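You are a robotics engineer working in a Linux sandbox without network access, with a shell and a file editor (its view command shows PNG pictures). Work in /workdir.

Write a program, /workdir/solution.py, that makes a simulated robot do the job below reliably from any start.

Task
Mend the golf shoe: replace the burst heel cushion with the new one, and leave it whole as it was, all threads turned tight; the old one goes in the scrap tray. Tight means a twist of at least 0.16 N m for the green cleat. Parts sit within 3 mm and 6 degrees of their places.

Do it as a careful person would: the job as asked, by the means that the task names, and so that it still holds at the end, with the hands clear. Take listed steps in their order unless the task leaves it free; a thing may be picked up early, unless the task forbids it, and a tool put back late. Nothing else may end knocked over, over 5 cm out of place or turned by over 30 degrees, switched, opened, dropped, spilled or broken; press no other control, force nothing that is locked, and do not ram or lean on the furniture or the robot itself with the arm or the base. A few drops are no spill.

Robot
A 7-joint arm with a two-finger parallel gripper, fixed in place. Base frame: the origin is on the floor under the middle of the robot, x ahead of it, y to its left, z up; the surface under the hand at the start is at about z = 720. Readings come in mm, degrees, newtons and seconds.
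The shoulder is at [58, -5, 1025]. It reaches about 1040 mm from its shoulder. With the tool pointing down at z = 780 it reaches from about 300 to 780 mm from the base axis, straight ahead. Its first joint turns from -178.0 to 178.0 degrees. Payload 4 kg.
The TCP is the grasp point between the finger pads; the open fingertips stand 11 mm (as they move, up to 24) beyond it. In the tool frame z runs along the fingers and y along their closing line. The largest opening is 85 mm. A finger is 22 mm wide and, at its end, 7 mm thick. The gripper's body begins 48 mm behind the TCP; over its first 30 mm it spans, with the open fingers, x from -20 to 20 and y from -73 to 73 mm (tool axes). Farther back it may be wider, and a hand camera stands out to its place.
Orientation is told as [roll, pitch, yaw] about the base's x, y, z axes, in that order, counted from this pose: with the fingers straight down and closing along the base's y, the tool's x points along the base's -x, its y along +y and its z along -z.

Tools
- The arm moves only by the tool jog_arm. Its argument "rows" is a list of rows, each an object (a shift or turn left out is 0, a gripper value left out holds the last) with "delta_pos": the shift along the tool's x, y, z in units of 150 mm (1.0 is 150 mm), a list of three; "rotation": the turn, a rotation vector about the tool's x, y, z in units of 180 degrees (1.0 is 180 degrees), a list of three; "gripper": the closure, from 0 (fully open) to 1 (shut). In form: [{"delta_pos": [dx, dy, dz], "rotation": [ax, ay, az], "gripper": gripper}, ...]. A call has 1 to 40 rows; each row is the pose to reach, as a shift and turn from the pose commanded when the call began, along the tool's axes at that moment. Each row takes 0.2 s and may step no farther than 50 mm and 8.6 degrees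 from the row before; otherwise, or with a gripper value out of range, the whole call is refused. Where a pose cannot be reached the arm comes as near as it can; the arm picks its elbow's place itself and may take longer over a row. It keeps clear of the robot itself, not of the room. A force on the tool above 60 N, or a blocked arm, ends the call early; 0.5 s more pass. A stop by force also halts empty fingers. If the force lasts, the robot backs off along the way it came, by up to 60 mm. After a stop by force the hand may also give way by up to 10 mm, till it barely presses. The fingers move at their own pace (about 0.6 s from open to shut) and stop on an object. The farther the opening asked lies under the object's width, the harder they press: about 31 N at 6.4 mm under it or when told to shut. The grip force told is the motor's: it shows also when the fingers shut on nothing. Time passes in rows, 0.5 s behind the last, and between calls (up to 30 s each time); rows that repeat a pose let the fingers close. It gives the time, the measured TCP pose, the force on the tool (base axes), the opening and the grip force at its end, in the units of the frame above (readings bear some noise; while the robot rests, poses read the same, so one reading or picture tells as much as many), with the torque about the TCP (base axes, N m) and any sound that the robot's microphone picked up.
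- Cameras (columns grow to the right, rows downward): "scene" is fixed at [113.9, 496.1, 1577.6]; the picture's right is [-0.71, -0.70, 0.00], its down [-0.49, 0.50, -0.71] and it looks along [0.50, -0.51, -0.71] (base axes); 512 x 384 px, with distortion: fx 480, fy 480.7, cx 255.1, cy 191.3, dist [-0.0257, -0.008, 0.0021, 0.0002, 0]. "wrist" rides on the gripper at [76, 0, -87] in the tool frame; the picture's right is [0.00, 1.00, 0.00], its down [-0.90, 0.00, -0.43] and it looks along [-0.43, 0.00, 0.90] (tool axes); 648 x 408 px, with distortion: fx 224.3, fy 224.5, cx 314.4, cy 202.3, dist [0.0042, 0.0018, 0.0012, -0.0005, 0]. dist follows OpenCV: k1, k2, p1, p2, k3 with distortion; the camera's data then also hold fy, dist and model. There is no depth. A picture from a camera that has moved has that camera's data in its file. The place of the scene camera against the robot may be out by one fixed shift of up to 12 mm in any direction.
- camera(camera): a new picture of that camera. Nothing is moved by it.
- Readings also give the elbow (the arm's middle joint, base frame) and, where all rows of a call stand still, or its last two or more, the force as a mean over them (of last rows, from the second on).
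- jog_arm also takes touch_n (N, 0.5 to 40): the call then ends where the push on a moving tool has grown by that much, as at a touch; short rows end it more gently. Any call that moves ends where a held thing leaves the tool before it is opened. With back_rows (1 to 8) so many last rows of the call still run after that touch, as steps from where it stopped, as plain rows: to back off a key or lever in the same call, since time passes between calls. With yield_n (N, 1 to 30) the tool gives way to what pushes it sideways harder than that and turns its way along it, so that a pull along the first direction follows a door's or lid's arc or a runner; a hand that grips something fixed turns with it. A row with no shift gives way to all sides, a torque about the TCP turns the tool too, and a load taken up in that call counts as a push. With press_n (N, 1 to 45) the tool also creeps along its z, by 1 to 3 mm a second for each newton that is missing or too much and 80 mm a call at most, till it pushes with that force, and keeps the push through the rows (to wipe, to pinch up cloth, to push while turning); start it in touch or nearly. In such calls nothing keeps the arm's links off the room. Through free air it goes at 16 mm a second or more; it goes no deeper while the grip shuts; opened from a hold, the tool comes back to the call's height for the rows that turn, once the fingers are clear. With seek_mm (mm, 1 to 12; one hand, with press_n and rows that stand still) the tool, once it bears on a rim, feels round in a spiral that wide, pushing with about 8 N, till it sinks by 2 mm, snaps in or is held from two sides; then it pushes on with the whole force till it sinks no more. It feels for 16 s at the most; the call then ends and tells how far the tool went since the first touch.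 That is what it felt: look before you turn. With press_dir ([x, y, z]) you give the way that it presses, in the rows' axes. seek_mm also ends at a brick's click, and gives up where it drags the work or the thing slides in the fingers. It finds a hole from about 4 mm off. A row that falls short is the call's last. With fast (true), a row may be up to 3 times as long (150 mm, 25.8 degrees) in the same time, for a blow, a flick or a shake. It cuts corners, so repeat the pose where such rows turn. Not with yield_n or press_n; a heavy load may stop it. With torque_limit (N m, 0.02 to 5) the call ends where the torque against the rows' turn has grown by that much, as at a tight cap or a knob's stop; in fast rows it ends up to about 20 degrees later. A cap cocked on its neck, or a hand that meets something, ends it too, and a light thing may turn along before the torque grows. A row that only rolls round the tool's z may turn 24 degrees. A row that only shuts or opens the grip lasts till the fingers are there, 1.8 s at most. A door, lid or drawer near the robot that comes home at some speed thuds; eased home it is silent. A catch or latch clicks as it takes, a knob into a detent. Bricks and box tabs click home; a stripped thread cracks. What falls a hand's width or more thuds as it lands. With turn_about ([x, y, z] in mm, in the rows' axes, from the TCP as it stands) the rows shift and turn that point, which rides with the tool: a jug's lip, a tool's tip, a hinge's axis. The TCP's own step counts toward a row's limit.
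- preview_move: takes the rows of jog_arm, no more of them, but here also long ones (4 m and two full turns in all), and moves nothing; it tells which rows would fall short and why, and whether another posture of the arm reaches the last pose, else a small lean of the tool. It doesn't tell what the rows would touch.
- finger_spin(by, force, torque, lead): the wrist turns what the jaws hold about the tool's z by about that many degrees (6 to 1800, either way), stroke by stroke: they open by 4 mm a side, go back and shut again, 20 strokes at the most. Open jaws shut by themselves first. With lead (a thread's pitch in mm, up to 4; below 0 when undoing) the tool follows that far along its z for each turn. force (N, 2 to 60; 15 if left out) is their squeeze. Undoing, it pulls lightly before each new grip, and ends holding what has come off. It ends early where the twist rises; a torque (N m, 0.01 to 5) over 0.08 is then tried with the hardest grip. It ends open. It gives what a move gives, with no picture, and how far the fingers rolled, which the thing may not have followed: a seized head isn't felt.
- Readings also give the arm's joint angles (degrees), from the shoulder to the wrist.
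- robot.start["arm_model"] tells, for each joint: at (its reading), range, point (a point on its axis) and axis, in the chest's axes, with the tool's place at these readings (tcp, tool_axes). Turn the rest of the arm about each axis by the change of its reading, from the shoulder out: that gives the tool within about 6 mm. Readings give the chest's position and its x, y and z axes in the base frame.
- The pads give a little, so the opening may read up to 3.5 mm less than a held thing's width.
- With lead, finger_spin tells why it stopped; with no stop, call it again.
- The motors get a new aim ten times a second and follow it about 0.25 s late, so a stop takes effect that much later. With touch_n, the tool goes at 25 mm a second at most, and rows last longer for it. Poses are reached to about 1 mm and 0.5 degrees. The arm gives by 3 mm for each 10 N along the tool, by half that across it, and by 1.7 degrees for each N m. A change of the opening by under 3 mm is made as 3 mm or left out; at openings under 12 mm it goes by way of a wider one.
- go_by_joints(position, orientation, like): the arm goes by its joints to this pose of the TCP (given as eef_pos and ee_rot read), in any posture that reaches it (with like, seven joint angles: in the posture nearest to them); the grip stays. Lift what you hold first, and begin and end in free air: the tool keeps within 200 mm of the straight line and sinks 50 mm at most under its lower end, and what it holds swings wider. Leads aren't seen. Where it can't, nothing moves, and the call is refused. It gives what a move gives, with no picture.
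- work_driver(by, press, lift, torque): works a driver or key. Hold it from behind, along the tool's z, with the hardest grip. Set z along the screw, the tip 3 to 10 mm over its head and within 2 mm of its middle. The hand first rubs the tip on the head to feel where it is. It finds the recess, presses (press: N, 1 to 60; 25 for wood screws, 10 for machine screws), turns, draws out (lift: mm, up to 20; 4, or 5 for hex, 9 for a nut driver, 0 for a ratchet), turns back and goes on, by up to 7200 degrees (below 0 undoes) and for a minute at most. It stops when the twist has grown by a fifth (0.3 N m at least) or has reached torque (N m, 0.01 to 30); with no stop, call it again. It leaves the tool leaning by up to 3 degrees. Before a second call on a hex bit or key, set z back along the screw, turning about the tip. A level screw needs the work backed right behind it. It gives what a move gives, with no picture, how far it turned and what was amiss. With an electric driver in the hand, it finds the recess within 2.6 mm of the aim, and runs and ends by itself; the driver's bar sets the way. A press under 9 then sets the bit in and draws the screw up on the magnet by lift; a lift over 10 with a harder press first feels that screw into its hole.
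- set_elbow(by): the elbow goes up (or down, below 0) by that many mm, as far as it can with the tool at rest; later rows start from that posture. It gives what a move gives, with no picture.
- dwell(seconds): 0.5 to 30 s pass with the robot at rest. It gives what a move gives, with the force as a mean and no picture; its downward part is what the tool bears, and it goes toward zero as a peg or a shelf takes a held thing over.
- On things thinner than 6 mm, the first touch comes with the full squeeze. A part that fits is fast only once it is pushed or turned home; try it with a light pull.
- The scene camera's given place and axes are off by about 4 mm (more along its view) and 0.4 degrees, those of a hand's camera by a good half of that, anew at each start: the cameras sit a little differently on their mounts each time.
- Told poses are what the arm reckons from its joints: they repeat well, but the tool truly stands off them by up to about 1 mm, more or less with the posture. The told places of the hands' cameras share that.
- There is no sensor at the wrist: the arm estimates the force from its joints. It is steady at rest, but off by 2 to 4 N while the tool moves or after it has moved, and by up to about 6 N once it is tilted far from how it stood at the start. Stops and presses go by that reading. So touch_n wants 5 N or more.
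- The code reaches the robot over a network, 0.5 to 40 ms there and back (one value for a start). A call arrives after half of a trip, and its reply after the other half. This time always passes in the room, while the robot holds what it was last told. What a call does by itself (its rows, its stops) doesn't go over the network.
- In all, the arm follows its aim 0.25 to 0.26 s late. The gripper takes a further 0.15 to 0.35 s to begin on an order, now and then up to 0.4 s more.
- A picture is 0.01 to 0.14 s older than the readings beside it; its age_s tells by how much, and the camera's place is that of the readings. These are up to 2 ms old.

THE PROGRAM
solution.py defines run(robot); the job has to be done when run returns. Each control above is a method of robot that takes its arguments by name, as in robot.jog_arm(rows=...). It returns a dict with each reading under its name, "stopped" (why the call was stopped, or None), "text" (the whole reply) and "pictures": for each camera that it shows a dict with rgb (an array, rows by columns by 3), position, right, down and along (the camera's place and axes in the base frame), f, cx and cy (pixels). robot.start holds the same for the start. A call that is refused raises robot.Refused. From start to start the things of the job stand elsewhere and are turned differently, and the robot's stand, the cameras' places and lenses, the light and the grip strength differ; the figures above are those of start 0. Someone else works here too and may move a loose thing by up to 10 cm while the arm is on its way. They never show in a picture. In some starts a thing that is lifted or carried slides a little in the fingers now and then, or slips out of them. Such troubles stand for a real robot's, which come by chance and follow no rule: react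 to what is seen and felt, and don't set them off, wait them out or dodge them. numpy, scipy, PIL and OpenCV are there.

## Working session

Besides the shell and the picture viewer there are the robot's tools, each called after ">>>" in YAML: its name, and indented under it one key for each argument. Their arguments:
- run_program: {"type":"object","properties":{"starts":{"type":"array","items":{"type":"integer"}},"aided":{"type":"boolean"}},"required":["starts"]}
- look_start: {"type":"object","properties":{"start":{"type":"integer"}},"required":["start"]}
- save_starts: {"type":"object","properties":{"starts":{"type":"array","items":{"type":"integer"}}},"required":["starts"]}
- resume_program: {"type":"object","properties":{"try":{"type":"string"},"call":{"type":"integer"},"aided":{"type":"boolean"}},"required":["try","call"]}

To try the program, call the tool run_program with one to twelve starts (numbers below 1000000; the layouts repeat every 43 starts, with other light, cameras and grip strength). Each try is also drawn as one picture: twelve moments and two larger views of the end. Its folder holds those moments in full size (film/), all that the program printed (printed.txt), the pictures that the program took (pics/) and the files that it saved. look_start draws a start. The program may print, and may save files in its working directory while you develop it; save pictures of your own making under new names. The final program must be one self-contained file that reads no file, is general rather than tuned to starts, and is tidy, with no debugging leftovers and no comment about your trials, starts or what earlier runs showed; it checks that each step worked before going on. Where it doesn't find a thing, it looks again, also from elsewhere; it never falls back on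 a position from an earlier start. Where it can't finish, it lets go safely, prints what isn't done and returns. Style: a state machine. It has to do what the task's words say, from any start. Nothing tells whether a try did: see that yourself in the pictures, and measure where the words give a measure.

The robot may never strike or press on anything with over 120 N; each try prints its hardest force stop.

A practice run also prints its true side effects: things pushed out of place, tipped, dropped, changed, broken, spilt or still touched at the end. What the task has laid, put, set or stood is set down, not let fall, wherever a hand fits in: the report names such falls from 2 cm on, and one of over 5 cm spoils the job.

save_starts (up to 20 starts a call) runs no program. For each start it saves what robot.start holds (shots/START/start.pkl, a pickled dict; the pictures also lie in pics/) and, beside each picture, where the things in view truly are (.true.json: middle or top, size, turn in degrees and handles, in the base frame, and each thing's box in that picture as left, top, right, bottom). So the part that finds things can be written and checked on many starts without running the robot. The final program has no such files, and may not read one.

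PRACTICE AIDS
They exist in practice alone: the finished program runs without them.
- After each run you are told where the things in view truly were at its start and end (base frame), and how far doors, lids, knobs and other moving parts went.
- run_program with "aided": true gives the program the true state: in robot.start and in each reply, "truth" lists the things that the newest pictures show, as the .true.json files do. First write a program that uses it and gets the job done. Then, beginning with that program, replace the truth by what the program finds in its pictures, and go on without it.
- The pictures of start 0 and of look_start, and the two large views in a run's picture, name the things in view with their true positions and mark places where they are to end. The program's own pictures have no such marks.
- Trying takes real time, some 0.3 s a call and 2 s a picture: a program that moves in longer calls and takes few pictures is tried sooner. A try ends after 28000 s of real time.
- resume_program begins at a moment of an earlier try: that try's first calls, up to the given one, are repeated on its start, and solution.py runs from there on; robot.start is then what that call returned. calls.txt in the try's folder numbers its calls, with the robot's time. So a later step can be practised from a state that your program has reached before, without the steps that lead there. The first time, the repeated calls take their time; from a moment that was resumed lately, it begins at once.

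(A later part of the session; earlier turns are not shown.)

```bash
cd /workdir && cat src/c_shapes.py src/d_arm.py
```

```text
# ---------------------------------------------------------------- the shoe and its parts

GREEN, BLUE, RED, BROWN = (0, 1, -0.8), (-1, 0, 1), (1, -1, 0), (0.8, 0, -1)
LIGHT, DARK, STEEL = (0.33, 0.33, 0.33), (-0.8, -0.2, 0), (0, -1.2, 1.3)

STUDS = [(-31.0, 0.0), (31.0, 0.0)]
STUD_TIP = 33.5
CLEAT_SEATS = np.array([(-31, 0, 25), (31, 0, 25), (115.05, -20.9, 14.4), (115.05, 17.1, 14.4), (157.1, -1.8, 14.4)])
POCKET_FLOOR = -5.0
BOARD_LEVEL = -131.0

HEEL_EDGE = curve([(44, 29.6), (30, 29.1), (15, 28.6), (0, 28.1), (-12, 27.2), (-21.9, 25.4), (-30.9, 21.8),
                   (-38.9, 15.9), (-44.1, 9), (-46.4, 0), (-44.1, -9), (-38.9, -15.9), (-30.9, -21.8),
                   (-21.9, -25.5), (-12, -27.2), (0, -27.6), (15, -27.2), (30, -26.7), (44, -26.3)])
SEAT_EDGE = curve([(76, 39.1), (60, 37.2), (45, 36.1), (30, 35.3), (15, 34.8), (0, 34.3), (-12, 33.5), (-22.2, 31.7),
                   (-32.3, 27.6), (-41.4, 20.3), (-47.3, 11.1), (-49.6, 0), (-47.3, -11.1), (-41.4, -20.3),
                   (-32.3, -27.6), (-22.2, -31.7), (-12, -33.3), (0, -33.5), (15, -32.9), (30, -32.2), (45, -32.2),
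                   (60.3, -33.6), (76.5, -37.3)])
LAYER = np.vstack([HEEL_EDGE, [(45.6, -24.7), (45.6, 28)]])
SHANK = np.vstack([LAYER[:-1], [(45.6, -10.7), (89, -10.7), (89, 10.7), (45.6, 10.7)], LAYER[-1:]])
TOOTH = [(8.6, -2.9, 0), (12.2, -1.5, 0), (12.2, 1.5, 0), (8.6, 2.9, 0)]
GEAR = np.vstack([apply(pose(yaw=45 * i), TOOTH)[:, :2] for i in range(8)])


def heel_rim(z, tone, drop=0.0):
    return Outline.of(HEEL_EDGE, z, tone, drop, closed=False)


def breast(z, tone, drop=0.0):
    """The front edge of a heel layer, on either side of the plate's tongue."""
    return (Outline.of([(45.6, -25), (45.6, -14)], z, tone, drop, step=1, closed=False)
            + Outline.of([(45.6, 14), (45.6, 27)], z, tone, drop, step=1, closed=False))


def stud_holes(z, tone):
    return Outline.of(hole(STUDS[0], 3.5), z, tone) + Outline.of(hole(STUDS[1], 3.5), z, tone)


def is_green(r, g, b):
    return (g > 1.4 * b) & (g > r)


def is_blue(r, g, b):
    return (b > 1.4 * r) & (b > 1.1 * g)


def is_brown(r, g, b):
    return (r > 1.45 * b) & (g > 1.2 * b) & (r > g)


def is_red(r, g, b):
    return r > 1.4 * g


def is_orange(r, g, b):
    return (r > 1.3 * g) & (g > 1.25 * b)


def is_grey(r, g, b):
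    return (r + g + b > 270) & (b < 1.6 * r) & (r < 1.1 * b)


def is_dark(r, g, b):
    return (r + g + b < 310) & (b < 1.5 * r) & (r < 1.25 * b)


@dataclass
class Kind:
    """What a sort of thing looks like and how it is gripped."""
    outline: Outline
    colour: Callable            # the test that its top passes
    period: float               # it looks the same after this turn
    height: float
    span: tuple                 # it fills a capsule: (from x, to x, radius)
    width: float = 0.0          # the opening read while it is held
    opening: float = 70.0       # the opening to approach it with
    grip_x: float = 0.0
    tips: float = 3.0           # the fingertips' height over its underside
    turns: tuple = (180, 0)     # the hand's yaws against it that can hold it
    play: tuple = (3, 1, 2, 0.7, 4, 3)      # how far it may shift and turn in the fingers
    rest: float = 0.0           # how far over its place it comes to rest when it is put on
    doubt: float = 2.0          # by how much its height may be misjudged in pictures
    held: Outline = None        # its outline in the hand, where that differs

    @property
    def size(self):
        return np.linalg.norm(self.outline.points[:, :2], axis=1).max()


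def cushion_kind(tone, colour):
    return Kind(Outline.of(rounded_box(36, 34, 7.5), 14, tone, drop=11, step=1.5), colour, 180, 16, (0, 0, 22),
                width=32.4, opening=46, tips=7, turns=(0, 90, 180, 270), play=(3, 0.1, 0.7, 0.1, 1, 0.1), doubt=5.5)


CLEAT = Kind(Outline.of(GEAR, 12, GREEN, step=1.5) + Outline.of(hole((0, 0), 3), 12, GREEN), is_green, 45, 12,
             (0, 0, 13), width=22.8, opening=36, tips=2.5, turns=tuple(range(0, 360, 45)),
             play=(3, 0.1, 0.15, 0.1, 1, 10), rest=2.5, doubt=5.5)
HEEL = Kind(heel_rim(25, DARK, 10) + breast(25, DARK, 10), is_dark, 360, 25, (-18, 65, 30), width=57.2, grip_x=10,
            held=heel_rim(25, DARK) + stud_holes(25, LIGHT) + breast(0, BROWN) + breast(14, BLUE))
WEDGE = Kind(Outline.of(LAYER, 14, BROWN, 14), is_orange, 360, 14, (-18, 22, 30), width=57.2, grip_x=10)
TREAD = Kind(Outline.of(LAYER, 8, DARK, 8), is_dark, 360, 8, (-18, 22, 30), width=55, grip_x=10, tips=3.5)
# The plate is held by the rib on its tongue; its x points away from there, so that the camera sees it.
PLATE = Kind(Outline.of(-SHANK, 3, STEEL, 3), is_grey, 360, 3, (-65, 18, 30), width=10, opening=24, grip_x=-64, tips=5)
NEW_CUSHION = cushion_kind(BLUE, is_blue)
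OLD_CUSHION = cushion_kind(BROWN, is_brown)
TRAY = Kind(Outline.of(rounded_box(110, 90, 9), 24, RED, drop=22, step=3), is_red, 180, 24, (-14, 14, 52))
TRAY_FLOOR = 4.0

WAIST = (Outline.of(SEAT_EDGE, 0, LIGHT, closed=False)
         + Outline.of([(80.4, 33), (80.4, 14)], 14.4, DARK, 14.4, closed=False)
         + Outline.of([(80.4, -14), (80.4, -33)], 14.4, DARK, 14.4, closed=False))


# How a thing may lie: on a known level, upright on any level, or also aslant.
LEVEL, UPRIGHT, ASLANT = (4, 4, 0, 0, 0, 6), (4, 4, 8, 0, 0, 6), (4, 4, 8, 8, 8, 6)


def spot(kind, views, around, radius, spread=LEVEL, taken=()):
    """The best match for a thing near the pose `around`, or None.

    Matches at the poses in `taken` belong to other things.
    """
    view = views[-1]
    pixel = np.linalg.norm(around[:3, 3] - view.camera[:3, 3]) / view.lens[0, 0]
    cell = max(kind.size / 20, 0.6 * pixel)
    yaws = np.arange(0, kind.period, math.degrees(1.3 * cell / kind.size))
    starts = [around] + search(kind.outline, view, level(around), radius, yaws, cell, 3 + len(taken))
    if kind.period == 180:
        starts += [start @ pose(yaw=90) for start in starts]
    reaches = (max(2 * cell / pixel, spread[2], 4), 4, 3, 2, 2, 1.5)
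    fits = [refine(kind.outline, views, start, spread, reaches=reaches) for start in starts]
    others = view.pixels(np.reshape([frame[:3, 3] for frame in taken], (-1, 3)))
    fits = [fit for fit in fits if fit.support > 0.55 and fit.seen > 0.5 and has_colour(kind, view, fit.pose)
            and np.all(np.linalg.norm(others - view.pixels(fit.pose[:3, 3]), axis=1) * pixel > kind.size)]
    return max(fits, key=lambda fit: fit.support * fit.seen ** 0.5, default=None)


def has_colour(kind, view, frame):
    inside = apply(frame, kind.outline.points * [0.8, 0.8, 1])
    inside = inside[view.sees(inside)]
    return len(inside) > 0 and kind.colour(*(view.sample(view.pixels(inside)[None])[0] + 8).T).mean() > 0.4


def find_cleat_pattern(view, seat_level):
    """The shoe's pose from the pattern of its five cleats, or None."""
    pixels, areas = view.blobs(is_green)
    pixels = pixels[np.argsort(-areas)[:20]]
    if len(pixels) < 4:
        return None
    height = seat_level + 28
    spots = view.on_level(pixels, height) @ [1, 1j, 0]
    model = CLEAT_SEATS @ [1, 1j, 0]
    best, least = None, 6.0
    for (i, j), (first, second) in itertools.product([(0, 4), (1, 4), (0, 2)], itertools.permutations(spots, 2)):
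        turn = (second - first) / (model[j] - model[i])
        if not 0.8 < abs(turn) < 1.25:
            continue
        origin = first - turn * model[i]
        miss = np.minimum(np.abs((origin + turn * model)[:, None] - spots).min(axis=1), 15).mean()
        if miss < least:
            best, least = (origin, turn), miss
    if best is None:
        return None
    origin, turn = best
    eye = view.camera[:3, 3]
    place = eye + (np.array([origin.real, origin.imag, height]) - eye) / abs(turn)
    return pose(place - [0, 0, 28], np.angle(turn, deg=True))


def sight_cleats(view, shoe, radius):
    """The pose of each cleat that is seen near its seat, by the seat's number."""
    found = {}
    for number, position in enumerate(CLEAT_SEATS):
        seat = shoe @ pose(position)
        if view.sees(apply(seat, CLEAT.outline.points)).mean() > 0.9:
            fit = spot(CLEAT, [view], seat, radius)
            if fit and fit.support > 0.65:
                found[number] = fit.pose
    return found


def bundle(views, sightings, shoe, spread):
    """The camera's offset on its mount and the shoe's pose that explain all sightings.

    `spread` holds the offset's likely size.  Also gives the typical miss in pixels.
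    """
    tops = CLEAT_SEATS + [0, 0, CLEAT.height]
    seen = [(view, tops[number], view.pixels(apply(frame, [0, 0, CLEAT.height])))
            for view, found in zip(views, sightings) for number, frame in found.items()]

    def misses(values):
        placed = shoe @ pose(values[6:9], values[9])
        return np.concatenate([view.project(apply(inverse(view.camera @ twist(values[:6])) @ placed, top)) - pixel
                               for view, top, pixel in seen] + [0.3 * values / spread])

    values = least_squares(misses, np.zeros(10), loss="soft_l1", f_scale=0.3).x
    return twist(values[:6]), shoe @ pose(values[6:9], values[9]), float(np.median(np.abs(misses(values)[:-10])))


# ---------------------------------------------------------------- the arm

def camera_pose(picture):
    frame = pose(picture["position"])
    frame[:3, :3] = Rotation.from_matrix(np.c_[picture["right"], picture["down"], picture["along"]]).as_matrix()
    return frame


def hand_spheres(width):
    """Spheres (x, y, z, radius) in the tool's frame that hold the hand, its cameras and the wrist."""
    half, tip = width / 2, fingertip(width)
    sided = [(6, half + 3.5, tip - 6, 6), (-6, half + 3.5, tip - 6, 6), (0, half + 8, tip - 26, 12),
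             (0, half + 14, tip - 48, 17), (0, 38 + 0.3 * half, -60, 22), (55, 25, -165, 30)]
    middle = [(0, 0, -95, 42), (76, 0, -98, 28), (-52, 0, -95, 32)] + [(0, 0, z, 46) for z in range(-135, -320, -40)]
    return np.array(sided + [(x, -y, z, r) for x, y, z, r in sided] + middle)


class Arm:
    """Moves the robot in base coordinates and keeps its latest readings."""

    def __init__(self, robot):
        self.robot = robot
        self.read(robot.start)
        self.aim = self.tool
        self.mount = inverse(self.tool) @ camera_pose(robot.start["pictures"]["wrist"])
        model = robot.start["arm_model"]
        points = np.array(model["point"])
        self.shoulder = np.array(robot.start["chest position"]) + [*points[0, :2], points[1, 2]]
        self.upper_arm = np.linalg.norm(points[3] - points[1])
        self.forearm = np.linalg.norm(points[5] - points[3])
        self.hand_length = np.linalg.norm(model["tcp"] - points[5])

    def read(self, reply):
        self.tool = pose(reply["eef_pos"])
        self.tool[:3, :3] = Rotation.from_euler("xyz", reply["ee_rot"], degrees=True).as_matrix() @ DOWN[:3, :3]
        self.width, self.squeeze = reply["width"], reply["gripper_force"]
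        self.force = np.array(reply["wrist_force"], float)
        self.joints = reply["joint angles"]
        return reply

    def look(self):
        picture = self.robot.camera(camera="wrist")["pictures"]["wrist"]
        return View(picture, self.tool @ self.mount, self.tool, self.width)

    def middle_yaw(self, position):
        """The hand's yaw at which the last joint stands in the middle of its range."""
        x, y = position[:2] - self.shoulder[:2]
        return math.degrees(math.atan2(y, x)) + 180

    def roll(self, tool):
        """About where the last joint stands at this pose."""
        return wrap(hand_yaw(tool) - self.middle_yaw(tool[:3, 3]))

    def slack(self, tool):
        """How far the wrist could move out from this pose before the elbow is straight or the wrist fully bent."""
        wrist = apply(tool, [0, 0, -self.hand_length]) - self.shoulder
        span = np.linalg.norm(wrist)
        fold = math.acos(min((self.forearm ** 2 + span ** 2 - self.upper_arm ** 2) / (2 * self.forearm * span), 1))
        slope = math.asin(wrist[2] / span) - fold
        forearm = np.r_[math.cos(slope) * wrist[:2] / np.linalg.norm(wrist[:2]), math.sin(slope)]
        bend = math.acos(np.clip(forearm @ tool[:3, 2], -1, 1))
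        return min(self.upper_arm + self.forearm - span, self.hand_length * (math.radians(108) - bend))

    def within_reach(self, tool):
        """This pose or, if it lies too far out, the same with the wrist leaning in just enough."""
        axis = np.cross(tool[:3, 3] - self.shoulder, [0, 0, 1])
        step = twist([0, 0, 0, *(0.8 * axis / np.linalg.norm(axis))])[:3, :3]
        leaning = tool.copy()
        for _ in range(60):
            if self.slack(leaning) > 5:
                break
            leaning[:3, :3] = step @ leaning[:3, :3]
        return leaning

    def turn_to(self, goal):
        """The change of yaw that leads to this pose within the last joint's range."""
        turn = wrap(hand_yaw(goal) - hand_yaw(self.aim))
        swing = self.middle_yaw(goal[:3, 3]) - self.middle_yaw(self.aim[:3, 3])
        return min((turn, turn - 360, turn + 360),
                   key=lambda option: abs(self.joints[6] + option - swing) - 10 * (option == turn))

    def path(self, goal, pace):
        turn = self.turn_to(goal)
        shift = goal[:3, 3] - self.aim[:3, 3]
        tilt = untwist(inverse(pose(yaw=turn) @ self.aim) @ goal)[3:]
        count = max(1, math.ceil(np.linalg.norm(shift) / pace), math.ceil((abs(turn) + np.linalg.norm(tilt)) / 6.5))
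        poses = []
        for share in np.arange(1, count + 1) / count:
            frame = pose(yaw=turn * share) @ self.aim @ twist([0, 0, 0, *(tilt * share)])
            frame[:3, 3] = self.aim[:3, 3] + shift * share
            poses.append(self.within_reach(frame))
        return poses

    def follow(self, poses, opening=None, **options):
        """Go through these poses.  Gives why the arm stopped short, or None."""
        for first in range(0, len(poses), 20):
            part = poses[first:first + 20]
            steps = [untwist(inverse(self.aim) @ frame) for frame in part]
            rows = [{"delta_pos": (step[:3] / 150).tolist(), "rotation": (step[3:] / 180).tolist()} for step in steps]
            if opening is not None:
                rows[0]["gripper"] = 1 - opening / 85
            reply = self.read(self.robot.jog_arm(rows=rows, **options))
            if reply["stopped"] or "out of reach" in reply["text"]:
                self.aim = self.tool
                return reply["stopped"] or "out of reach"
            self.aim = part[-1]
        miss = untwist(inverse(self.aim) @ self.tool)
        self.aim = self.tool if np.abs(miss).max() > 3 else self.aim @ twist(miss / 3)
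        return None

    def move(self, goal, pace=45.0, opening=None, **options):
        """Go straight to a pose, by `pace` mm a row.  Gives why the arm stopped short, or None."""
        return self.follow(self.path(self.within_reach(goal), pace), opening, **options)

    def grip(self, opening):
        self.read(self.robot.jog_arm(rows=[{"gripper": 1 - opening / 85}]))

    def seek(self):
        """Press lightly along the fingers and feel round for a hole."""
        self.read(self.robot.jog_arm(rows=[{"delta_pos": [0, 0, 0]}] * 2, press_n=10, seek_mm=3))
        self.aim = self.tool

    def swing(self, goal):
        """Go to a pose in free air by the joints, with the elbow up."""
        like = [self.middle_yaw(goal[:3, 3]) - 180, 30, 0, 70, 0, 80, self.roll(goal)]
        angles = Rotation.from_matrix(goal[:3, :3] @ DOWN[:3, :3]).as_euler("xyz", degrees=True)
        reply = self.read(self.robot.go_by_joints(position=goal[:3, 3].tolist(), orientation=angles.tolist(),
                                                  like=[float(angle) for angle in like]))
        self.aim = self.tool
        return reply["stopped"]

    def spin(self, **options):
        reply = self.read(self.robot.finger_spin(**options))
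        self.aim = self.tool
        return reply
```

```bash
cd /workdir && cat src/e_bench.py
```

```text
# ---------------------------------------------------------------- the bench

WORKTOP = 720.0             # about where the table is; the true heights are measured
TRAVEL = 105.0              # the TCP's height over the heel seat on its way about


@dataclass(eq=False)
class Thing:
    name: str
    kind: Kind
    home: np.ndarray = None     # its place in the shoe's frame
    parking: float = 0.0        # where along the shoe it is best set aside
    pose: np.ndarray = None     # where it was last seen or set down


def squared(kind, in_hand):
    """Of a thing's poses in the hand that look alike, the one whose front faces the camera."""
    if kind is CLEAT:
        return in_hand @ pose(yaw=-heading(DOWN @ in_hand @ pose(yaw=180)))
    return in_hand if in_hand[0, 0] > -0.5 or kind.period > 180 else in_hand @ pose(yaw=180)


def is_square(in_hand):
    """Whether a thing is held upright, with its front toward the camera."""
    return in_hand[0, 0] > 0.9 and slant(in_hand) < 7


class Bench:
    """Where the shoe and the things around it are, and the poses that the hand can take among them."""

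    def __init__(self, arm):
        self.arm = arm
        pocket = pose((0, 0, POCKET_FLOOR))
        self.cleats = [Thing("the rear heel cleat", CLEAT, pose(CLEAT_SEATS[0]), -130),
                       Thing("the front heel cleat", CLEAT, pose(CLEAT_SEATS[1]), -80)]
        self.heel = Thing("the heel's three layers", HEEL, pose(), 20)
        self.layers = [Thing("the heel wedge", WEDGE, pose()),
                       Thing("the shank plate", PLATE, pose((0, 0, 14), 180)),
                       Thing("the heel tread", TREAD, pose((0, 0, 17)))]
        self.old = Thing("the burst cushion", OLD_CUSHION, pocket, 160)
        self.new = Thing("the new cushion", NEW_CUSHION, pocket, 160)
        self.tray = Thing("the scrap tray", TRAY)
        self.things = [*self.cleats, self.heel, *self.layers, self.old, self.new, self.tray]
        self.shoe = None            # the shoe's pose
        self.landmarks = None       # the edges of the shoe that stay in sight all along
        self.board_view = None      # the latest picture from above the shoe

    def over(self, position):
        """The upright hand at a place in the shoe's frame, with the camera on the toe's side."""
        return hand_pose(apply(self.shoe, position), heading(self.shoe) + 180)

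    def board(self, x, y, yaw=0.0):
        return self.shoe @ pose((x, y, BOARD_LEVEL), yaw)

    def on_shoe(self, frame):
        return frame[2, 3] > self.shoe[2, 3] - 40

    def on_board(self, frame):
        return abs(frame[2, 3] - self.board(0, 0)[2, 3]) < 0.1

    def vantage(self, point, height, yaw):
        """The hand's pose from which the camera has a good view of a point."""
        back = 76 - (height + 87) * 0.25
        tool = hand_pose(np.asarray(point) + [0, 0, height], yaw) @ pose((-back, 0, 0))
        inward = pose(yaw=self.arm.middle_yaw(tool[:3, 3]))[:3, 0]
        return pose(inward * max(25 - self.arm.slack(tool), 0) * 1.2) @ tool

    def watch_shoe(self, view):
        """Bring the shoe's pose up to date from a picture taken above it."""
        fit = refine(self.landmarks, [view], self.shoe, [1, 1, 0, 0, 0, 0.03], reaches=(3, 2, 1.5, 1.5))
        if fit.support < 0.6:
            starts = search(self.landmarks, view, self.shoe, 130, np.arange(-40, 41, 1.5), 1.5)
            fits = [refine(self.landmarks, [view], start, [4, 4, 0, 0, 0, 3]) for start in starts]
            fit = max(fits, key=lambda fit: fit.support * fit.seen, default=fit)
        if fit.support < 0.6 or fit.seen < 0.3:
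            return False
        for thing in self.things:
            if thing.pose is not None and self.on_shoe(thing.pose):
                thing.pose = fit.pose @ inverse(self.shoe) @ thing.pose
        self.shoe, self.board_view = fit.pose, view
        return True

    def doubles(self, thing):
        """The poses of the other things that look like this one."""
        if thing.kind is not CLEAT:
            return []
        return ([self.shoe @ pose(seat) for seat in CLEAT_SEATS[2:]]
                + [cleat.pose for cleat in self.cleats if cleat is not thing])

    def clearance(self, spheres, ignore):
        """The least distance of these spheres (base frame) from the shoe, its stand and the things around."""
        capsules = [(self.board(0, 0), -8, 142, 46, 37 - BOARD_LEVEL)]
        capsules += [(self.board(0, y), -5, 135, 36, 14) for y in (-30, 30)]
        capsules += [(thing.pose, *thing.kind.span, thing.kind.height) for thing in self.things
                     if thing.pose is not None and not self.on_shoe(thing.pose) and thing not in ignore]
        least = math.inf
        for frame, start, end, radius, height in capsules:
            x, y, z = apply(inverse(frame), spheres[:, :3]).T
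            side = np.hypot(x - np.clip(x, start, end), y) - radius
            gaps = np.where(z > height, np.hypot(np.maximum(side, 0), z - height), side)
            least = min(least, (gaps - spheres[:, 3]).min())
        return least

    def awkwardness(self, tool, opening, ignore):
        """How much a pose near the board, and the way down to it, suffer from tight room or the arm's limits."""
        hand = hand_spheres(opening)
        way = [self.arm.within_reach(raised(tool, height)) for height in (0, 60, 120)]
        spheres = np.vstack([np.c_[apply(frame, hand[:, :3]), hand[:, 3]] for frame in way])
        beyond_board = (apply(inverse(self.shoe), spheres[:, :3])[:, 1] + spheres[:, 3]).max() - 150
        return (12 * max(12 - self.clearance(spheres, ignore), 0) + 2 * max(beyond_board, 0)
                + 10 * max(18 - self.arm.slack(tool), 0) + 3 * max(abs(self.arm.roll(tool)) - 135, 0))

    def grip_pose(self, kind, frame, turn=180.0, lean=0.0):
        """The hand's pose round a thing that lies at `frame`, with the fingertips clear of the ground."""
        x, y, ground = apply(frame, [kind.grip_x, 0, 0])
        corner = 1.5 + 6 * math.cos(math.radians(lean)) + 11 * math.sin(math.radians(abs(lean)))
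        pivot = hand_pose([x, y, ground + max(kind.tips + 6, corner)], heading(frame) + turn, lean)
        return pivot @ pose((0, 0, 6 - fingertip(kind.width)))

    def plan_grip(self, thing):
        """The hand's pose that takes the thing where it lies, or None if there is no room."""
        kind, on_shoe = thing.kind, self.on_shoe(thing.pose)
        options = []
        for turn, lean in itertools.product(kind.turns, [0] if on_shoe else range(-40, 41, 10)):
            tool = self.grip_pose(kind, thing.pose, turn, lean)
            cost = abs(lean) + 0.05 * abs(wrap(hand_yaw(tool) - heading(self.shoe) - 180))
            cost += 40 * (not is_square(squared(kind, inverse(tool) @ thing.pose)))
            if not on_shoe:
                cost += self.awkwardness(tool, kind.opening, [thing])
            options.append((cost, tool))
        cost, tool = min(options, key=lambda option: option[0])
        return tool if cost < 260 else None

    def bareness(self, frames, kind):
        """For each pose, the share of the board round a thing lying there that is seen to be free."""
        start, end, radius = kind.span
        margin = radius + 12
        x, y = np.meshgrid(np.arange(start - margin, end + margin + 1, 4), np.arange(-margin, margin + 1, 4))
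        patch = np.c_[x.ravel(), y.ravel(), np.zeros(x.size)]
        points = np.array([apply(frame, patch) for frame in frames])
        seen = self.board_view.sees(points)
        colours = np.log(self.board_view.sample(self.board_view.pixels(points)).clip(0) + 10)
        colours -= np.median(colours[seen], axis=0)
        shade = colours.mean(axis=-1)
        plain = (np.abs(colours - shade[..., None]).max(axis=-1) < 0.09) & (np.abs(shade) < 0.55)
        return np.where(seen, plain, 0.8).mean(axis=1)

    def plan_parking(self, thing, in_hand):
        """Where on the board a held thing is best set down, so that it can be taken again squarely."""
        kind = thing.kind
        start, end, radius = kind.span
        body = np.array([(x, 0, 0) for x in np.linspace(start, end, 5)])
        spots = list(itertools.product(range(-280, 381, 12), (-130, -145, -70, -10)))
        options = []
        for (x, y), bare in zip(spots, self.bareness([self.board(x, y) for x, y in spots], kind)):
            room = self.clearance(np.c_[apply(self.board(x, y), body), np.full(5, radius)], [thing])
            cost = 0.1 * abs(x - thing.parking) + 0.3 * abs(y + 130) + 600 * (1 - bare) + 10 * max(22 - room, 0)
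            options += [(cost + 0.01 * yaw, self.board(x, y, yaw)) for yaw in range(0, 360, max(kind.period, 180))]
        best, least = None, math.inf
        for cost, place in sorted(options, key=lambda option: option[0]):
            if cost < least:
                cost += max(self.awkwardness(tool, kind.opening, [thing])
                            for tool in (place @ inverse(in_hand), self.grip_pose(kind, place)))
            if cost < least:
                best, least = place, cost
        return best

    def plan_scrapping(self, in_hand):
        """The hand's pose that lays the burst cushion in the middle of the tray."""
        options = []
        for turn, lean in itertools.product(range(0, 360, 15), range(0, 46, 5)):
            middle = apply(self.tray.pose, [0, 0, TRAY_FLOOR + 8 + 18 * math.sin(math.radians(lean))])
            tool = hand_pose(middle, heading(self.tray.pose) + turn, -lean) @ pose(-apply(in_hand, [0, 0, 8]))
            cost = lean + 0.03 * abs(wrap(hand_yaw(tool) - hand_yaw(self.arm.aim)))
            options.append((cost + self.awkwardness(tool, OLD_CUSHION.opening, [self.old, self.tray]), tool))
        return min(options, key=lambda option: option[0])[1]
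```

```bash
cd /workdir && cat src/f_worker.py
```

```text
# ---------------------------------------------------------------- moving, feeling and looking

class Worker(Bench):
    """The small skills that the states are made of."""

    def __init__(self, arm):
        super().__init__(arm)
        self.held = None            # the thing between the fingers
        self.in_hand = None         # its pose in the tool's frame
        self.sure_grip = False      # it was taken from lying flat on the board, so that pose can be trusted

    def holds(self, kind):
        return self.arm.squeeze > 10 and abs(self.arm.width - kind.width) < 5

    def check_hold(self):
        if self.held and not self.holds(self.held.kind):
            raise Lost

    def go(self, goal, pace=45.0, opening=None):
        """Move through free air."""
        stopped = self.arm.move(goal, pace, opening)
        self.check_hold()
        if stopped:
            raise Blocked(stopped)

    def rise(self):
        gap = self.shoe[2, 3] + TRAVEL - self.arm.aim[2, 3]
        if gap > 12:
            self.go(raised(self.arm.aim, gap), 35)

    def travel(self, goal, opening=None):
        """Go up, across and down to a pose."""
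        self.rise()
        gap = max(self.shoe[2, 3] + TRAVEL - goal[2, 3], 0)
        self.go(raised(goal, gap), opening=opening)
        if gap:
            self.go(goal, 25)

    def feel_way(self, goal, pace=3.0, force=6.0):
        """Move slowly toward a pose until something resists.  Gives the tool's height over that pose."""
        self.arm.move(goal, pace, touch_n=force)
        self.check_hold()
        return self.arm.tool[2, 3] - goal[2, 3]

    def feel_top(self, thing, margin=5.0):
        """Touch a thing in its place with the shut fingers.  Gives how much too high it stands."""
        touch = self.over(apply(thing.home, [0, 0, thing.kind.height + fingertip(0)]))
        self.go(raised(touch, STUD_TIP), opening=0)
        errors = []
        for _ in range(2):
            self.go(raised(touch, margin + 2), 20)
            errors.append(self.feel_way(raised(touch, -margin), pace=2) - margin)
        self.go(raised(touch, STUD_TIP))
        return min(errors)

    def release(self):
        """Let the held thing go and draw the hand clear of it."""
        thing, self.held = self.held, None
        thing.pose = self.arm.tool @ self.in_hand
        self.arm.grip(thing.kind.opening)
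        self.go(raised(self.arm.aim, 45), 20)

    def set_down(self):
        """Set the held thing down on the board.  Gives whether there was room."""
        thing = self.held
        place = self.plan_parking(thing, self.in_hand)
        tool = place @ inverse(self.in_hand)
        self.travel(raised(tool, 30))
        if self.feel_way(raised(tool, 8), pace=5) > 4 or self.feel_way(raised(tool, -14)) > 20:
            return False
        self.release()
        thing.pose = place
        return True

    def visit_shoe(self):
        """Go above the shoe and see how it stands."""
        for position in ((50, 0, TRAVEL), (50, 0, TRAVEL), (90, 0, TRAVEL + 70), (50, 0, TRAVEL)):
            goal = self.over(position)
            self.travel(goal, None if self.held else 85)
            view = self.arm.look()
            if self.watch_shoe(view) and position[2] == TRAVEL and apart(goal, self.over(position)) < 10:
                return view
        raise Trouble("the shoe is not to be seen where it stood")

    def survey_shoe(self, thing):
        """Look for a thing anywhere on top of the shoe."""
        view = self.visit_shoe()
        fits = [spot(thing.kind, [view], self.shoe @ pose((60, 0, height)), 110, ASLANT, self.doubles(thing))
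                for height in range(-5, 56, 15)]
        return max(filter(None, fits), key=lambda fit: fit.support, default=None)

    def sees_heel_seated(self, view):
        fit = spot(HEEL, [view], self.shoe, 3)
        return fit is not None and np.abs(untwist(inverse(self.shoe) @ fit.pose)).max() < 3

    def survey_board(self, thing, spread=ASLANT):
        """Look for a thing where it last was, then all over the board."""
        places = [(260, -20), (60, -90), (-200, -30), (60, 0), (400, -40), (60, -230), (60, 110)]
        points = [self.board(x, y)[:3, 3] for x, y in places]
        if thing.pose is not None:
            points.insert(0, np.r_[thing.pose[:2, 3], points[0][2]])
        for turn, point in itertools.product((180, 270), points):
            self.travel(self.vantage(point, TRAVEL - BOARD_LEVEL + 10, heading(self.shoe) + turn))
            fit = spot(thing.kind, [self.arm.look()], pose(point), 260, spread, self.doubles(thing))
            if fit and apply(inverse(self.shoe), fit.pose[:3, 3])[1] < 170:
                return fit
        raise Trouble(f"{thing.name} is not to be found")

    def examine(self, thing):
        """Measure a thing's pose from two places just above it.  Gives whether it is there."""
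        kind, hover = thing.kind, self.arm.aim
        sides = [hover @ pose((x, y, -25)) for x in (35, -15) for y in (35, -35)]
        self.go(min(sides, key=lambda side: self.awkwardness(side, kind.opening, [thing])))
        views = [self.arm.look()]
        self.go(hover)
        views.append(self.arm.look())
        upright = spot(kind, views, level(thing.pose), 25, UPRIGHT, self.doubles(thing))
        aslant = spot(kind, views, thing.pose, 25, ASLANT, self.doubles(thing))
        if aslant and (upright is None or upright.support < min(aslant.support - 0.1, 0.7)):
            thing.pose = aslant.pose
        elif upright:
            home, board = self.shoe @ thing.home, self.board(0, 0)
            if apart(upright.pose, home) < 4 and upright.pose[2, 3] < home[2, 3] + kind.doubt:
                upright.pose[2, 3] = home[2, 3]
            elif abs(upright.pose[2, 3] - board[2, 3]) < kind.doubt:
                upright.pose[2, 3] = board[2, 3]
            thing.pose = refine(kind.outline, views[1:], upright.pose, LEVEL).pose
        return bool(upright or aslant)

    def is_at(self, kind, frame):
        """Whether a new picture shows such a thing at this pose."""
        fit = spot(kind, [self.arm.look()], frame, 4, ASLANT)
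        return fit is not None and apart(fit.pose, frame) < 4

    def see_hold(self):
        """Measure how the held thing lies between the fingers.  Gives whether it is held squarely."""
        kind, view = self.held.kind, self.arm.look()
        outline = kind.held or kind.outline
        if kind is CLEAT:
            starts = search(outline, view, self.arm.tool @ self.in_hand, 6, np.arange(0, 45, 4), 0.6, 1)
        else:
            starts = [self.arm.tool @ pose((shift, 0, 0)) @ self.in_hand for shift in (0, -4, 4)]
        fits = [refine(outline, [view], start, kind.play, reaches=(6, 4, 3, 2, 2, 1.5)) for start in starts]
        fit = max(fits, key=lambda fit: fit.support, default=None)
        if fit is None or fit.support < 0.45:
            return False
        self.in_hand = squared(kind, inverse(self.arm.tool) @ fit.pose)
        return is_square(self.in_hand)

    def reach_cleat(self, cleat, lift):
        """Put the open fingers round a cleat on its stud.  Gives the hand's pose, or None."""
        seat = raised(self.shoe @ cleat.home, lift)
        grip = self.grip_pose(CLEAT, seat)
        self.go(raised(grip, 22), opening=CLEAT.opening)
        return grip if self.feel_way(grip, pace=5) < 2 and self.is_at(CLEAT, seat) else None
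```

```bash
cd /workdir && cat src/g_job.py; cat dev/build.py dev/mkdrop.py dev/lg.sh dev/V.py dev/ed.py
```

```text
# ---------------------------------------------------------------- the job

THREAD_PITCH = 1.25
TIGHT = 0.28                # N m, safely over the 0.16 that is asked
TRIES = 8                   # passes through any one state for one task

Task = namedtuple("Task", "action thing")


class Job(Worker):
    """Works through a list of tasks.  Each state does one step, checks it and names the next state."""

    def __init__(self, robot):
        super().__init__(Arm(robot))
        self.robot = robot
        self.tasks = [*(Task("unscrew", cleat) for cleat in self.cleats),
                      Task("set aside", self.heel), Task("scrap", self.old),
                      Task("fit", self.new), Task("fit", self.heel),
                      *(Task(action, cleat) for action in ("fit", "tighten") for cleat in self.cleats[::-1]),
                      Task("look in the tray for", self.old), Task("look over", self.heel)]
        self.passes = Counter()

    @property
    def thing(self):
        return self.tasks[0].thing

    @property
    def fitting(self):
        return self.tasks[0].action in ("fit", "tighten")

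    def count(self, state):
        """How often this state has been entered for the present task."""
        return self.passes[state, self.tasks[0]]

    def run(self):
        state = self.find_shoe
        try:
            while state:
                self.passes[state, self.tasks[0]] += 1
                if self.count(state) > TRIES:
                    raise Trouble(f"no headway in the state '{state.__name__}'")
                try:
                    state = state()
                except Lost:
                    state = self.recover
                except Blocked:
                    state = self.back_off
        except (Trouble, self.robot.Refused) as trouble:
            self.give_up(trouble)

    def give_up(self, trouble):
        """Set down what is held, lift the hand clear and say what is left to do."""
        print(f"Stopped: {trouble}.")
        with contextlib.suppress(Blocked, Lost, self.robot.Refused):
            if self.held and not self.set_down():
                self.release()
        with contextlib.suppress(Blocked, Lost, self.robot.Refused):
            if self.shoe is not None:
                self.rise()
        for action, thing in self.tasks:
            print(f"Not done: {action} {thing.name}.")

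    # ------------------------------------------------------------ the shoe

    def find_shoe(self):
        """Look down at the shoe, where the first pictures suggest it and then all round."""
        height = WORKTOP + 10 - BOARD_LEVEL
        hints = [find_cleat_pattern(View(picture, camera_pose(picture)), height)
                 for picture in self.robot.start["pictures"].values()]
        points = [hint[:3, 3] for hint in hints if hint is not None]
        points += [apply(pose(yaw=yaw), [radius, 0, 0]) for radius in (660, 480) for yaw in (0, -25, 25, -50, 50)]
        for point in points:
            for _ in range(3):
                self.arm.swing(self.vantage([*point[:2], height], 200, self.arm.middle_yaw(point)))
                self.shoe = find_cleat_pattern(self.arm.look(), height)
                if self.shoe is None:
                    break
                last, point = point, apply(self.shoe, [60, 0, 0])
                if np.linalg.norm((point - last)[:2]) < 40:
                    return self.measure_shoe
        raise Trouble("the shoe is not to be found")

    def measure_shoe(self):
        """Calibrate the camera on the cleats from several sides, and feel the shoe's height."""
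        arm, views, sightings = self.arm, [], []
        for x, y, height, turn in ((60, 0, 125, 0), (20, 0, 150, 280), (120, -40, 115, 250), (75, 0, 115, 180)):
            self.go(self.vantage(apply(self.shoe, [x, y, 0]), height, heading(self.shoe) + turn))
            views.append(arm.look())
            sightings.append(sight_cleats(views[-1], self.shoe, 14))
            if sum(map(len, sightings)) < 3 * len(views):
                return self.find_shoe
            _, self.shoe, _ = bundle(views, sightings, self.shoe, np.array([0.01] * 6 + [50] * 4))
        spread = np.array([3, 3, 3, 0.2, 0.2, 0.2, 50, 50, 50, 50])
        _, self.shoe, miss = bundle(views, sightings, self.shoe, spread)
        if miss > 0.5 or len(set().union(*sightings)) < 5:
            return self.find_shoe

        error = self.feel_top(self.heel, 10)
        if abs(error) > 9:
            return self.find_shoe
        self.shoe[2, 3] += error
        spread[8] = 0.01
        offset, self.shoe, _ = bundle(views, sightings, self.shoe, spread)
        arm.mount = arm.mount @ offset

        self.landmarks = WAIST.where(WAIST.points[:, 0] > 52)
        for number in (2, 3, 4):
            phase = next(heading(found[number]) for found in sightings[::-1] if number in found) - heading(self.shoe)
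            self.landmarks += CLEAT.outline.moved(pose(CLEAT_SEATS[number], phase))
        for thing in (*self.cleats, self.heel, self.old):
            thing.pose = self.shoe @ thing.home
        return self.begin_task

    def inspect(self):
        view = self.visit_shoe()
        if len(sight_cleats(view, self.shoe, 3)) < 5 or not self.sees_heel_seated(view):
            return self.inspect
        return self.end_task

    # ------------------------------------------------------------ tasks

    def begin_task(self):
        action, thing = self.tasks[0]
        if action == "set aside" or action == "fit" and thing.pose is None:
            return self.locate
        if action in ("unscrew", "scrap", "tighten"):
            self.visit_shoe()
        return {"unscrew": self.unscrew, "scrap": self.grasp, "fit": self.grasp, "tighten": self.screw_on,
                "look in the tray for": self.check_scrap, "look over": self.inspect}[action]

    def end_task(self):
        self.tasks.pop(0)
        if self.tasks:
            return self.begin_task
        print("The shoe is mended, and the burst cushion lies in the scrap tray.")
        return None

    def recover(self):
        """Go on after the held thing has slipped from the fingers."""
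        self.release()
        return self.locate

    def back_off(self):
        """Go on after the arm has been stopped."""
        if self.landmarks is None:
            self.go(raised(self.arm.aim, 60))
            return self.find_shoe
        self.visit_shoe()
        return self.deliver if self.held else self.begin_task

    def split(self):
        """Go on layer by layer, since the heel's layers may no longer lie true on one another."""
        tasks = [Task("set aside", layer) for layer in self.layers[::-1]]
        for task in self.tasks:
            if task.thing is not self.heel or task.action == "look over":
                tasks.append(task)
            elif task.action == "fit":
                tasks += [Task("fit", layer) for layer in self.layers]
        for layer in self.layers:
            layer.pose = self.heel.pose @ layer.home
        self.tasks, self.heel.pose = tasks, None
        return self.begin_task

    # ------------------------------------------------------------ taking a thing

    def locate(self):
        thing = self.thing
        if thing is not self.heel:
            thing.pose = (self.survey_shoe(thing) or self.survey_board(thing)).pose
        elif self.sees_heel_seated(self.visit_shoe()):
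            thing.pose = self.shoe @ thing.home
        else:
            return self.split
        return self.grasp

    def grasp(self):
        arm, thing, kind = self.arm, self.thing, self.thing.kind
        grip = self.plan_grip(thing)
        for _ in range(3):
            if grip is None:
                raise Trouble(f"there is no room to grip {thing.name}")
            self.travel(raised(grip, 45), kind.opening)
            if not self.examine(thing):
                return self.locate
            last, grip = grip, self.plan_grip(thing)
            if grip is not None and np.all(np.abs(untwist(inverse(last) @ grip)) < [10, 10, 20, 15, 15, 25]):
                break
        else:
            return self.locate
        if kind is CLEAT and apart(thing.pose, self.shoe @ thing.home) < 3:
            return self.unscrew
        if self.tasks[0].action == "set aside" and self.on_board(thing.pose):
            return self.end_task

        self.go(raised(grip, kind.height + 9), 20)
        if self.feel_way(grip, pace=5) > 3.5 or not self.is_at(kind, thing.pose):
            return self.locate
        arm.grip(0)
        if not self.holds(kind):
            arm.grip(kind.opening)
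            return self.locate
        crosswise = kind.period == 180 and arm.width > kind.width + 1.1
        self.held, self.in_hand = thing, squared(kind, inverse(arm.tool) @ thing.pose)
        if crosswise and self.in_hand[0, 0] > 0.5:
            self.in_hand = squared(kind, self.in_hand @ pose(yaw=90))
        self.in_hand[1, 3] = 0
        self.sure_grip = self.on_board(thing.pose) and is_square(self.in_hand)
        return self.lift

    def lift(self):
        """Raise the gripped thing clear of the studs; let it be if it sticks."""
        start = self.arm.aim
        if self.feel_way(raised(start, 42), pace=5, force=15) > -5:
            return self.deliver
        self.feel_way(start, force=15)
        self.release()
        return self.locate

    def unscrew(self):
        cleat = self.thing
        if self.reach_cleat(cleat, 0) is None:
            return self.locate
        for _ in range(4):
            if "come off" in str(self.arm.spin(by=-1800, lead=-THREAD_PITCH, torque=0.6)["stopped"]):
                self.held, self.in_hand = cleat, DOWN @ pose((0, 0, -CLEAT.tips - fingertip(CLEAT.width)), 180)
                self.sure_grip = False
                return self.lift
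        return self.locate

    # ------------------------------------------------------------ putting it where it goes

    def deliver(self):
        if self.thing is self.old:
            return self.scrap
        return self.insert if self.fitting and self.sure_grip else self.park

    def park(self):
        """Set the held thing down on the board: for later, or to get a better grip on it."""
        self.rise()
        self.see_hold()
        if not self.set_down():
            self.visit_shoe()
            return self.park
        if not self.fitting:
            return self.end_task
        return self.split if self.thing is self.heel and self.count(self.park) > 1 else self.grasp

    def scrap(self):
        if self.tray.pose is None:
            self.tray.pose = self.board(-230, 20)
        self.tray.pose = self.survey_board(self.tray, LEVEL).pose
        tool = self.plan_scrapping(self.in_hand)
        self.travel(raised(tool, 40))
        self.feel_way(raised(tool, 6), pace=5)
        fit = refine(TRAY.outline, [self.arm.look()], self.tray.pose, [3, 3, 0, 0, 0, 3], reaches=(10, 6, 4, 3, 2))
        if fit.support < 0.4 or apart(fit.pose, self.tray.pose) > 10 or self.feel_way(raised(tool, -8)) > 14:
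            return self.scrap
        self.release()
        return self.check_scrap

    def check_scrap(self):
        self.tray.pose = self.survey_board(self.tray, LEVEL).pose
        view = self.arm.look()
        pixels, _ = view.blobs(is_brown, least=40)
        if len(pixels):
            spots = apply(inverse(self.tray.pose), view.on_level(pixels, self.tray.pose[2, 3] + 18))
            if np.all(np.abs(spots[:, :2]) < [42, 32], axis=1).any():
                return self.end_task
        return self.locate

    def insert(self):
        """Put the held thing in its place on the shoe."""
        thing, kind = self.thing, self.thing.kind
        self.visit_shoe()
        for clear in (12, 5):
            if not self.see_hold():
                return self.park
            seated = self.shoe @ thing.home @ inverse(self.in_hand)
            above = raised(seated, STUD_TIP - thing.home[2, 3] + clear)
            self.go(above)
        short = self.feel_way(raised(seated, -2), pace=2.5, force=8) - 2
        if short > kind.rest + 1.5:
            self.arm.seek()
            self.check_hold()
            short = self.feel_way(raised(seated, -2), pace=2.5, force=8) - 2
        if short > kind.rest + 2:
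            self.feel_way(raised(above, 8), pace=5, force=15)
            return self.insert if self.count(self.insert) % 2 else self.park
        self.release()
        return self.screw_on if kind is CLEAT else self.check_seat

    def screw_on(self):
        grip = self.reach_cleat(self.thing, 2)
        if grip is None:
            return self.locate
        for _ in range(3):
            if "torque" in str(self.arm.spin(by=900, lead=THREAD_PITCH, torque=TIGHT)["stopped"]):
                self.go(raised(self.arm.aim, 25), 15)
                return self.check_seat
            self.go(grip)
        return self.locate

    def check_seat(self):
        thing = self.thing
        if not -2 < self.feel_top(thing) < 1:
            return self.locate
        thing.pose = self.shoe @ thing.home
        return self.end_task


def run(robot):
    Job(robot).run()
"""build.py [final] | [stop=EXPR] [resume=RUN:CALL[:STATE]] [extra=FILE]"""
import sys,glob,pickle,base64,zlib
src=''.join(open(f).read() for f in sorted(glob.glob('/workdir/src/[a-z]_*.py')))
a=dict(x.split('=',1) if '=' in x else (x,'') for x in sys.argv[1:])
if 'final' not in a:
    res=''; call=0
    if 'resume' in a:
        run,call,*st=a['resume'].split(':'); call=int(call); ck=pickle.load(open(f'/workdir/runs/{run}/ck.pkl','rb'))
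        d=[v for k,v in ck.items() if k[0]==call][-1] if not st or (call,st[0]) not in ck else ck[call,st[0]]
        if st: d['state']=st[0]
        d['arm_model']=pickle.load(open('/workdir/shots/0/start.pkl','rb'))['arm_model']; res=base64.b64encode(zlib.compress(pickle.dumps(d))).decode(); print('resume at',d['state'],d['ntasks'])
    src+=f"\n_CALL={call}\n_RESUME={res!r}\n_STOP={a.get('stop','')!r}\n_EXTRA={(open(a['extra']).read() if 'extra' in a else '')!r}\n"+open('/workdir/dev/hooks.py').read()
open('/workdir/solution.py','w').write(src); compile(src,'s','exec'); print(len(src.split('\n')),'lines')
"""mkdrop.py 'START:action/thing/where,...' ... -> dev/drop.py (staged drops, practice only)"""
import sys,glob,json
T={}
for a in sys.argv[1:]:
    s,plan=a.split(':')
    for f in glob.glob(f'/workdir/shots/{int(s)%43}/**/*.true.json',recursive=True):
        j=json.load(open(f)); j=j if isinstance(j,list) else j.get('things',j)
        for t in j:
            if t['name']=='new cushion' and 'centre' in t: T[tuple(t['centre'][:2])]=[p.split('/') for p in plan.split(',') if p]
open('/workdir/dev/drop.py','w').write(f'_T={T!r}\n'+'''
_c=[t['centre'] for t in _JOB.robot.truth if t['name']=='new cushion' and 'centre' in t]
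_PLAN=min(_T.items(),key=lambda kv:np.hypot(kv[0][0]-_c[0][0],kv[0][1]-_c[0][1]))[1] if _c else []
def _follow(self,poses,opening=None,_f=Arm.follow,**o):
    j=_JOB
    for p in _PLAN:
        if j.held and p[0] in j.tasks[0].action and p[1] in j.held.name and not o:
            for k,fr in enumerate(poses):
                x,y,z=apply(inverse(j.shoe),fr[:3,3]); w=p[2]; val=float(w[1:]); x0,y0,z0=apply(inverse(j.shoe),(poses[k-1] if k else self.aim)[:3,3])
                a,b={'y':(y0,y),'z':(z0,z),'x':(x0,x)}[w[0]]
                if (a-val)*(b-val)<0:
                    _PLAN.remove(p); mid=fr.copy(); mid[:3,3]+=(( poses[k-1] if k else self.aim)[:3,3]-fr[:3,3])*(b-val)/(b-a)
                    _f(self,poses[:k]+[mid]); j.robot.say('STAGED DROP',p,apply(inverse(j.shoe),mid[:3,3])); _SEQ.append('DROP')
                    return _f(self,[mid]+poses[k:],min(85,j.held.kind.opening+10))
    return _f(self,poses,opening,**o)
Arm.follow=_follow
''')
print(len(T))
#!/bin/bash
# lg.sh run from to : compact log
awk -v a=$2 -v b=$3 '{ if ($1 ~ /^[0-9]+$/) n=$1; if (n>=a && n<=b) print }' /workdir/runs/$1/log.txt | grep -v -E "^ +T (golf shoe|scrap tray|green cleat \[1[15])" | sed -e 's/  */ /g; s/\[ /[/g; s/ \]/]/g; s/q37 -\?[0-9]* //; s/stopped in row/row/' | cut -c1-${4:-330}
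import pickle,sys,glob
for _f in sorted(glob.glob('/workdir/src/[a-z]_*.py')):
    exec(compile(open(_f).read(),_f,'exec'))
np.set_printoptions(precision=2,suppress=True,linewidth=200)
NOM=np.eye(4); NOM[:3,:3]=Rotation.from_matrix([[0,-.9025,-.4307],[1,0,0],[0,-.4307,.9025]]).as_matrix(); NOM[:3,3]=[75.8,0,-87.5]
def lv(f,mount=NOM,width=None):
    p=pickle.load(open(f,'rb')); T=np.eye(4); T[:3,:3]=p['R']; T[:3,3]=p['p']
    v=View(p,T@mount,T,width if width is not None else p.get('width') or 85); v.raw=p['rgb']; v.truth=p.get('truth'); v.name=f
    return v
def draw(v,items,sc=3,crop=None,mask=False):
    im=cv2.resize(v.raw,None,fx=sc,fy=sc,interpolation=cv2.INTER_CUBIC)
    if mask:
        u,w=np.meshgrid(np.arange(0,648,3),np.arange(0,408,3)); px=np.c_[u.ravel(),w.ravel()]
        s=v.sees(v.on_level(px,v.tool[2,3]-100))
        for q in px[~s]: cv2.circle(im,(int((q[0]+.5)*sc),int((q[1]+.5)*sc)),1,(255,0,255),-1)
    for o,fr in items:
        pts,ac,px,c=find_edges(v,o,fr,1.5)
        for q,e,k in zip(v.pixels(apply(fr,pts)),px,c):
            cv2.circle(im,tuple(int(t) for t in (q+.5)*sc),1,(255,0,0) if k<=5 or np.linalg.norm(q-e)>.8 else (0,255,255),-1)
    if crop: im=im[int(crop[1]*sc):int(crop[3]*sc),int(crop[0]*sc):int(crop[2]*sc)]
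    im=np.ascontiguousarray(im); cv2.putText(im,'/'.join(v.name.split('/')[-2:]),(4,14),0,.5,(255,0,0))
    return im
def sheet(ims,cols,out='/tmp/a.png'):
    h=max(i.shape[0] for i in ims); w=max(i.shape[1] for i in ims)
    ims=[cv2.copyMakeBorder(i,0,h-i.shape[0],0,w-i.shape[1],0) for i in ims]
    while len(ims)%cols: ims.append(np.zeros_like(ims[0]))
    cv2.imwrite(out,np.vstack([np.hstack(ims[i:i+cols]) for i in range(0,len(ims),cols)])[:,:,::-1])
import json,os
_M={}
def rv(run,call):
    if run not in _M: _M[run]=pickle.load(open(f'/workdir/runs/{run}/meta.pkl','rb'))
    m=_M[run][call]; fs=[f for f in sorted(glob.glob(f'/workdir/runs/{run}/pics/*_wrist.png')) if '/000_' not in f]; ks=sorted(_M[run]); base=fs[len(fs)-len(ks)+ks.index(call)][:-4]
    p=json.load(open(base+'.json')); p['rgb']=cv2.imread(base+'.png')[:,:,::-1].copy()
    v=View(p,m['camera'],m['tool'],m['width']); v.raw=p['rgb']; v.name=f'{run}/{call}'; v.meta=m; v.shoe=m['shoe']; v.truth=m['truth']
    return v
def calls(run):
    if run not in _M: _M[run]=pickle.load(open(f'/workdir/runs/{run}/meta.pkl','rb'))
    return sorted(_M[run])
def rel(v,fr): return untwist(inverse(v.shoe)@fr)
def sub(p,*pairs):
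    p='/workdir/'+p; s=open(p).read()
    for a,b in zip(pairs[::2],pairs[1::2]):
        assert a in s,(p,a); s=s.replace(a,b)
    open(p,'w').write(s)
def between(p,a,b,new):
    p='/workdir/'+p; s=open(p).read(); i=s.index(a); j=s.index(b,i); open(p,'w').write(s[:i]+new+s[j:])
```

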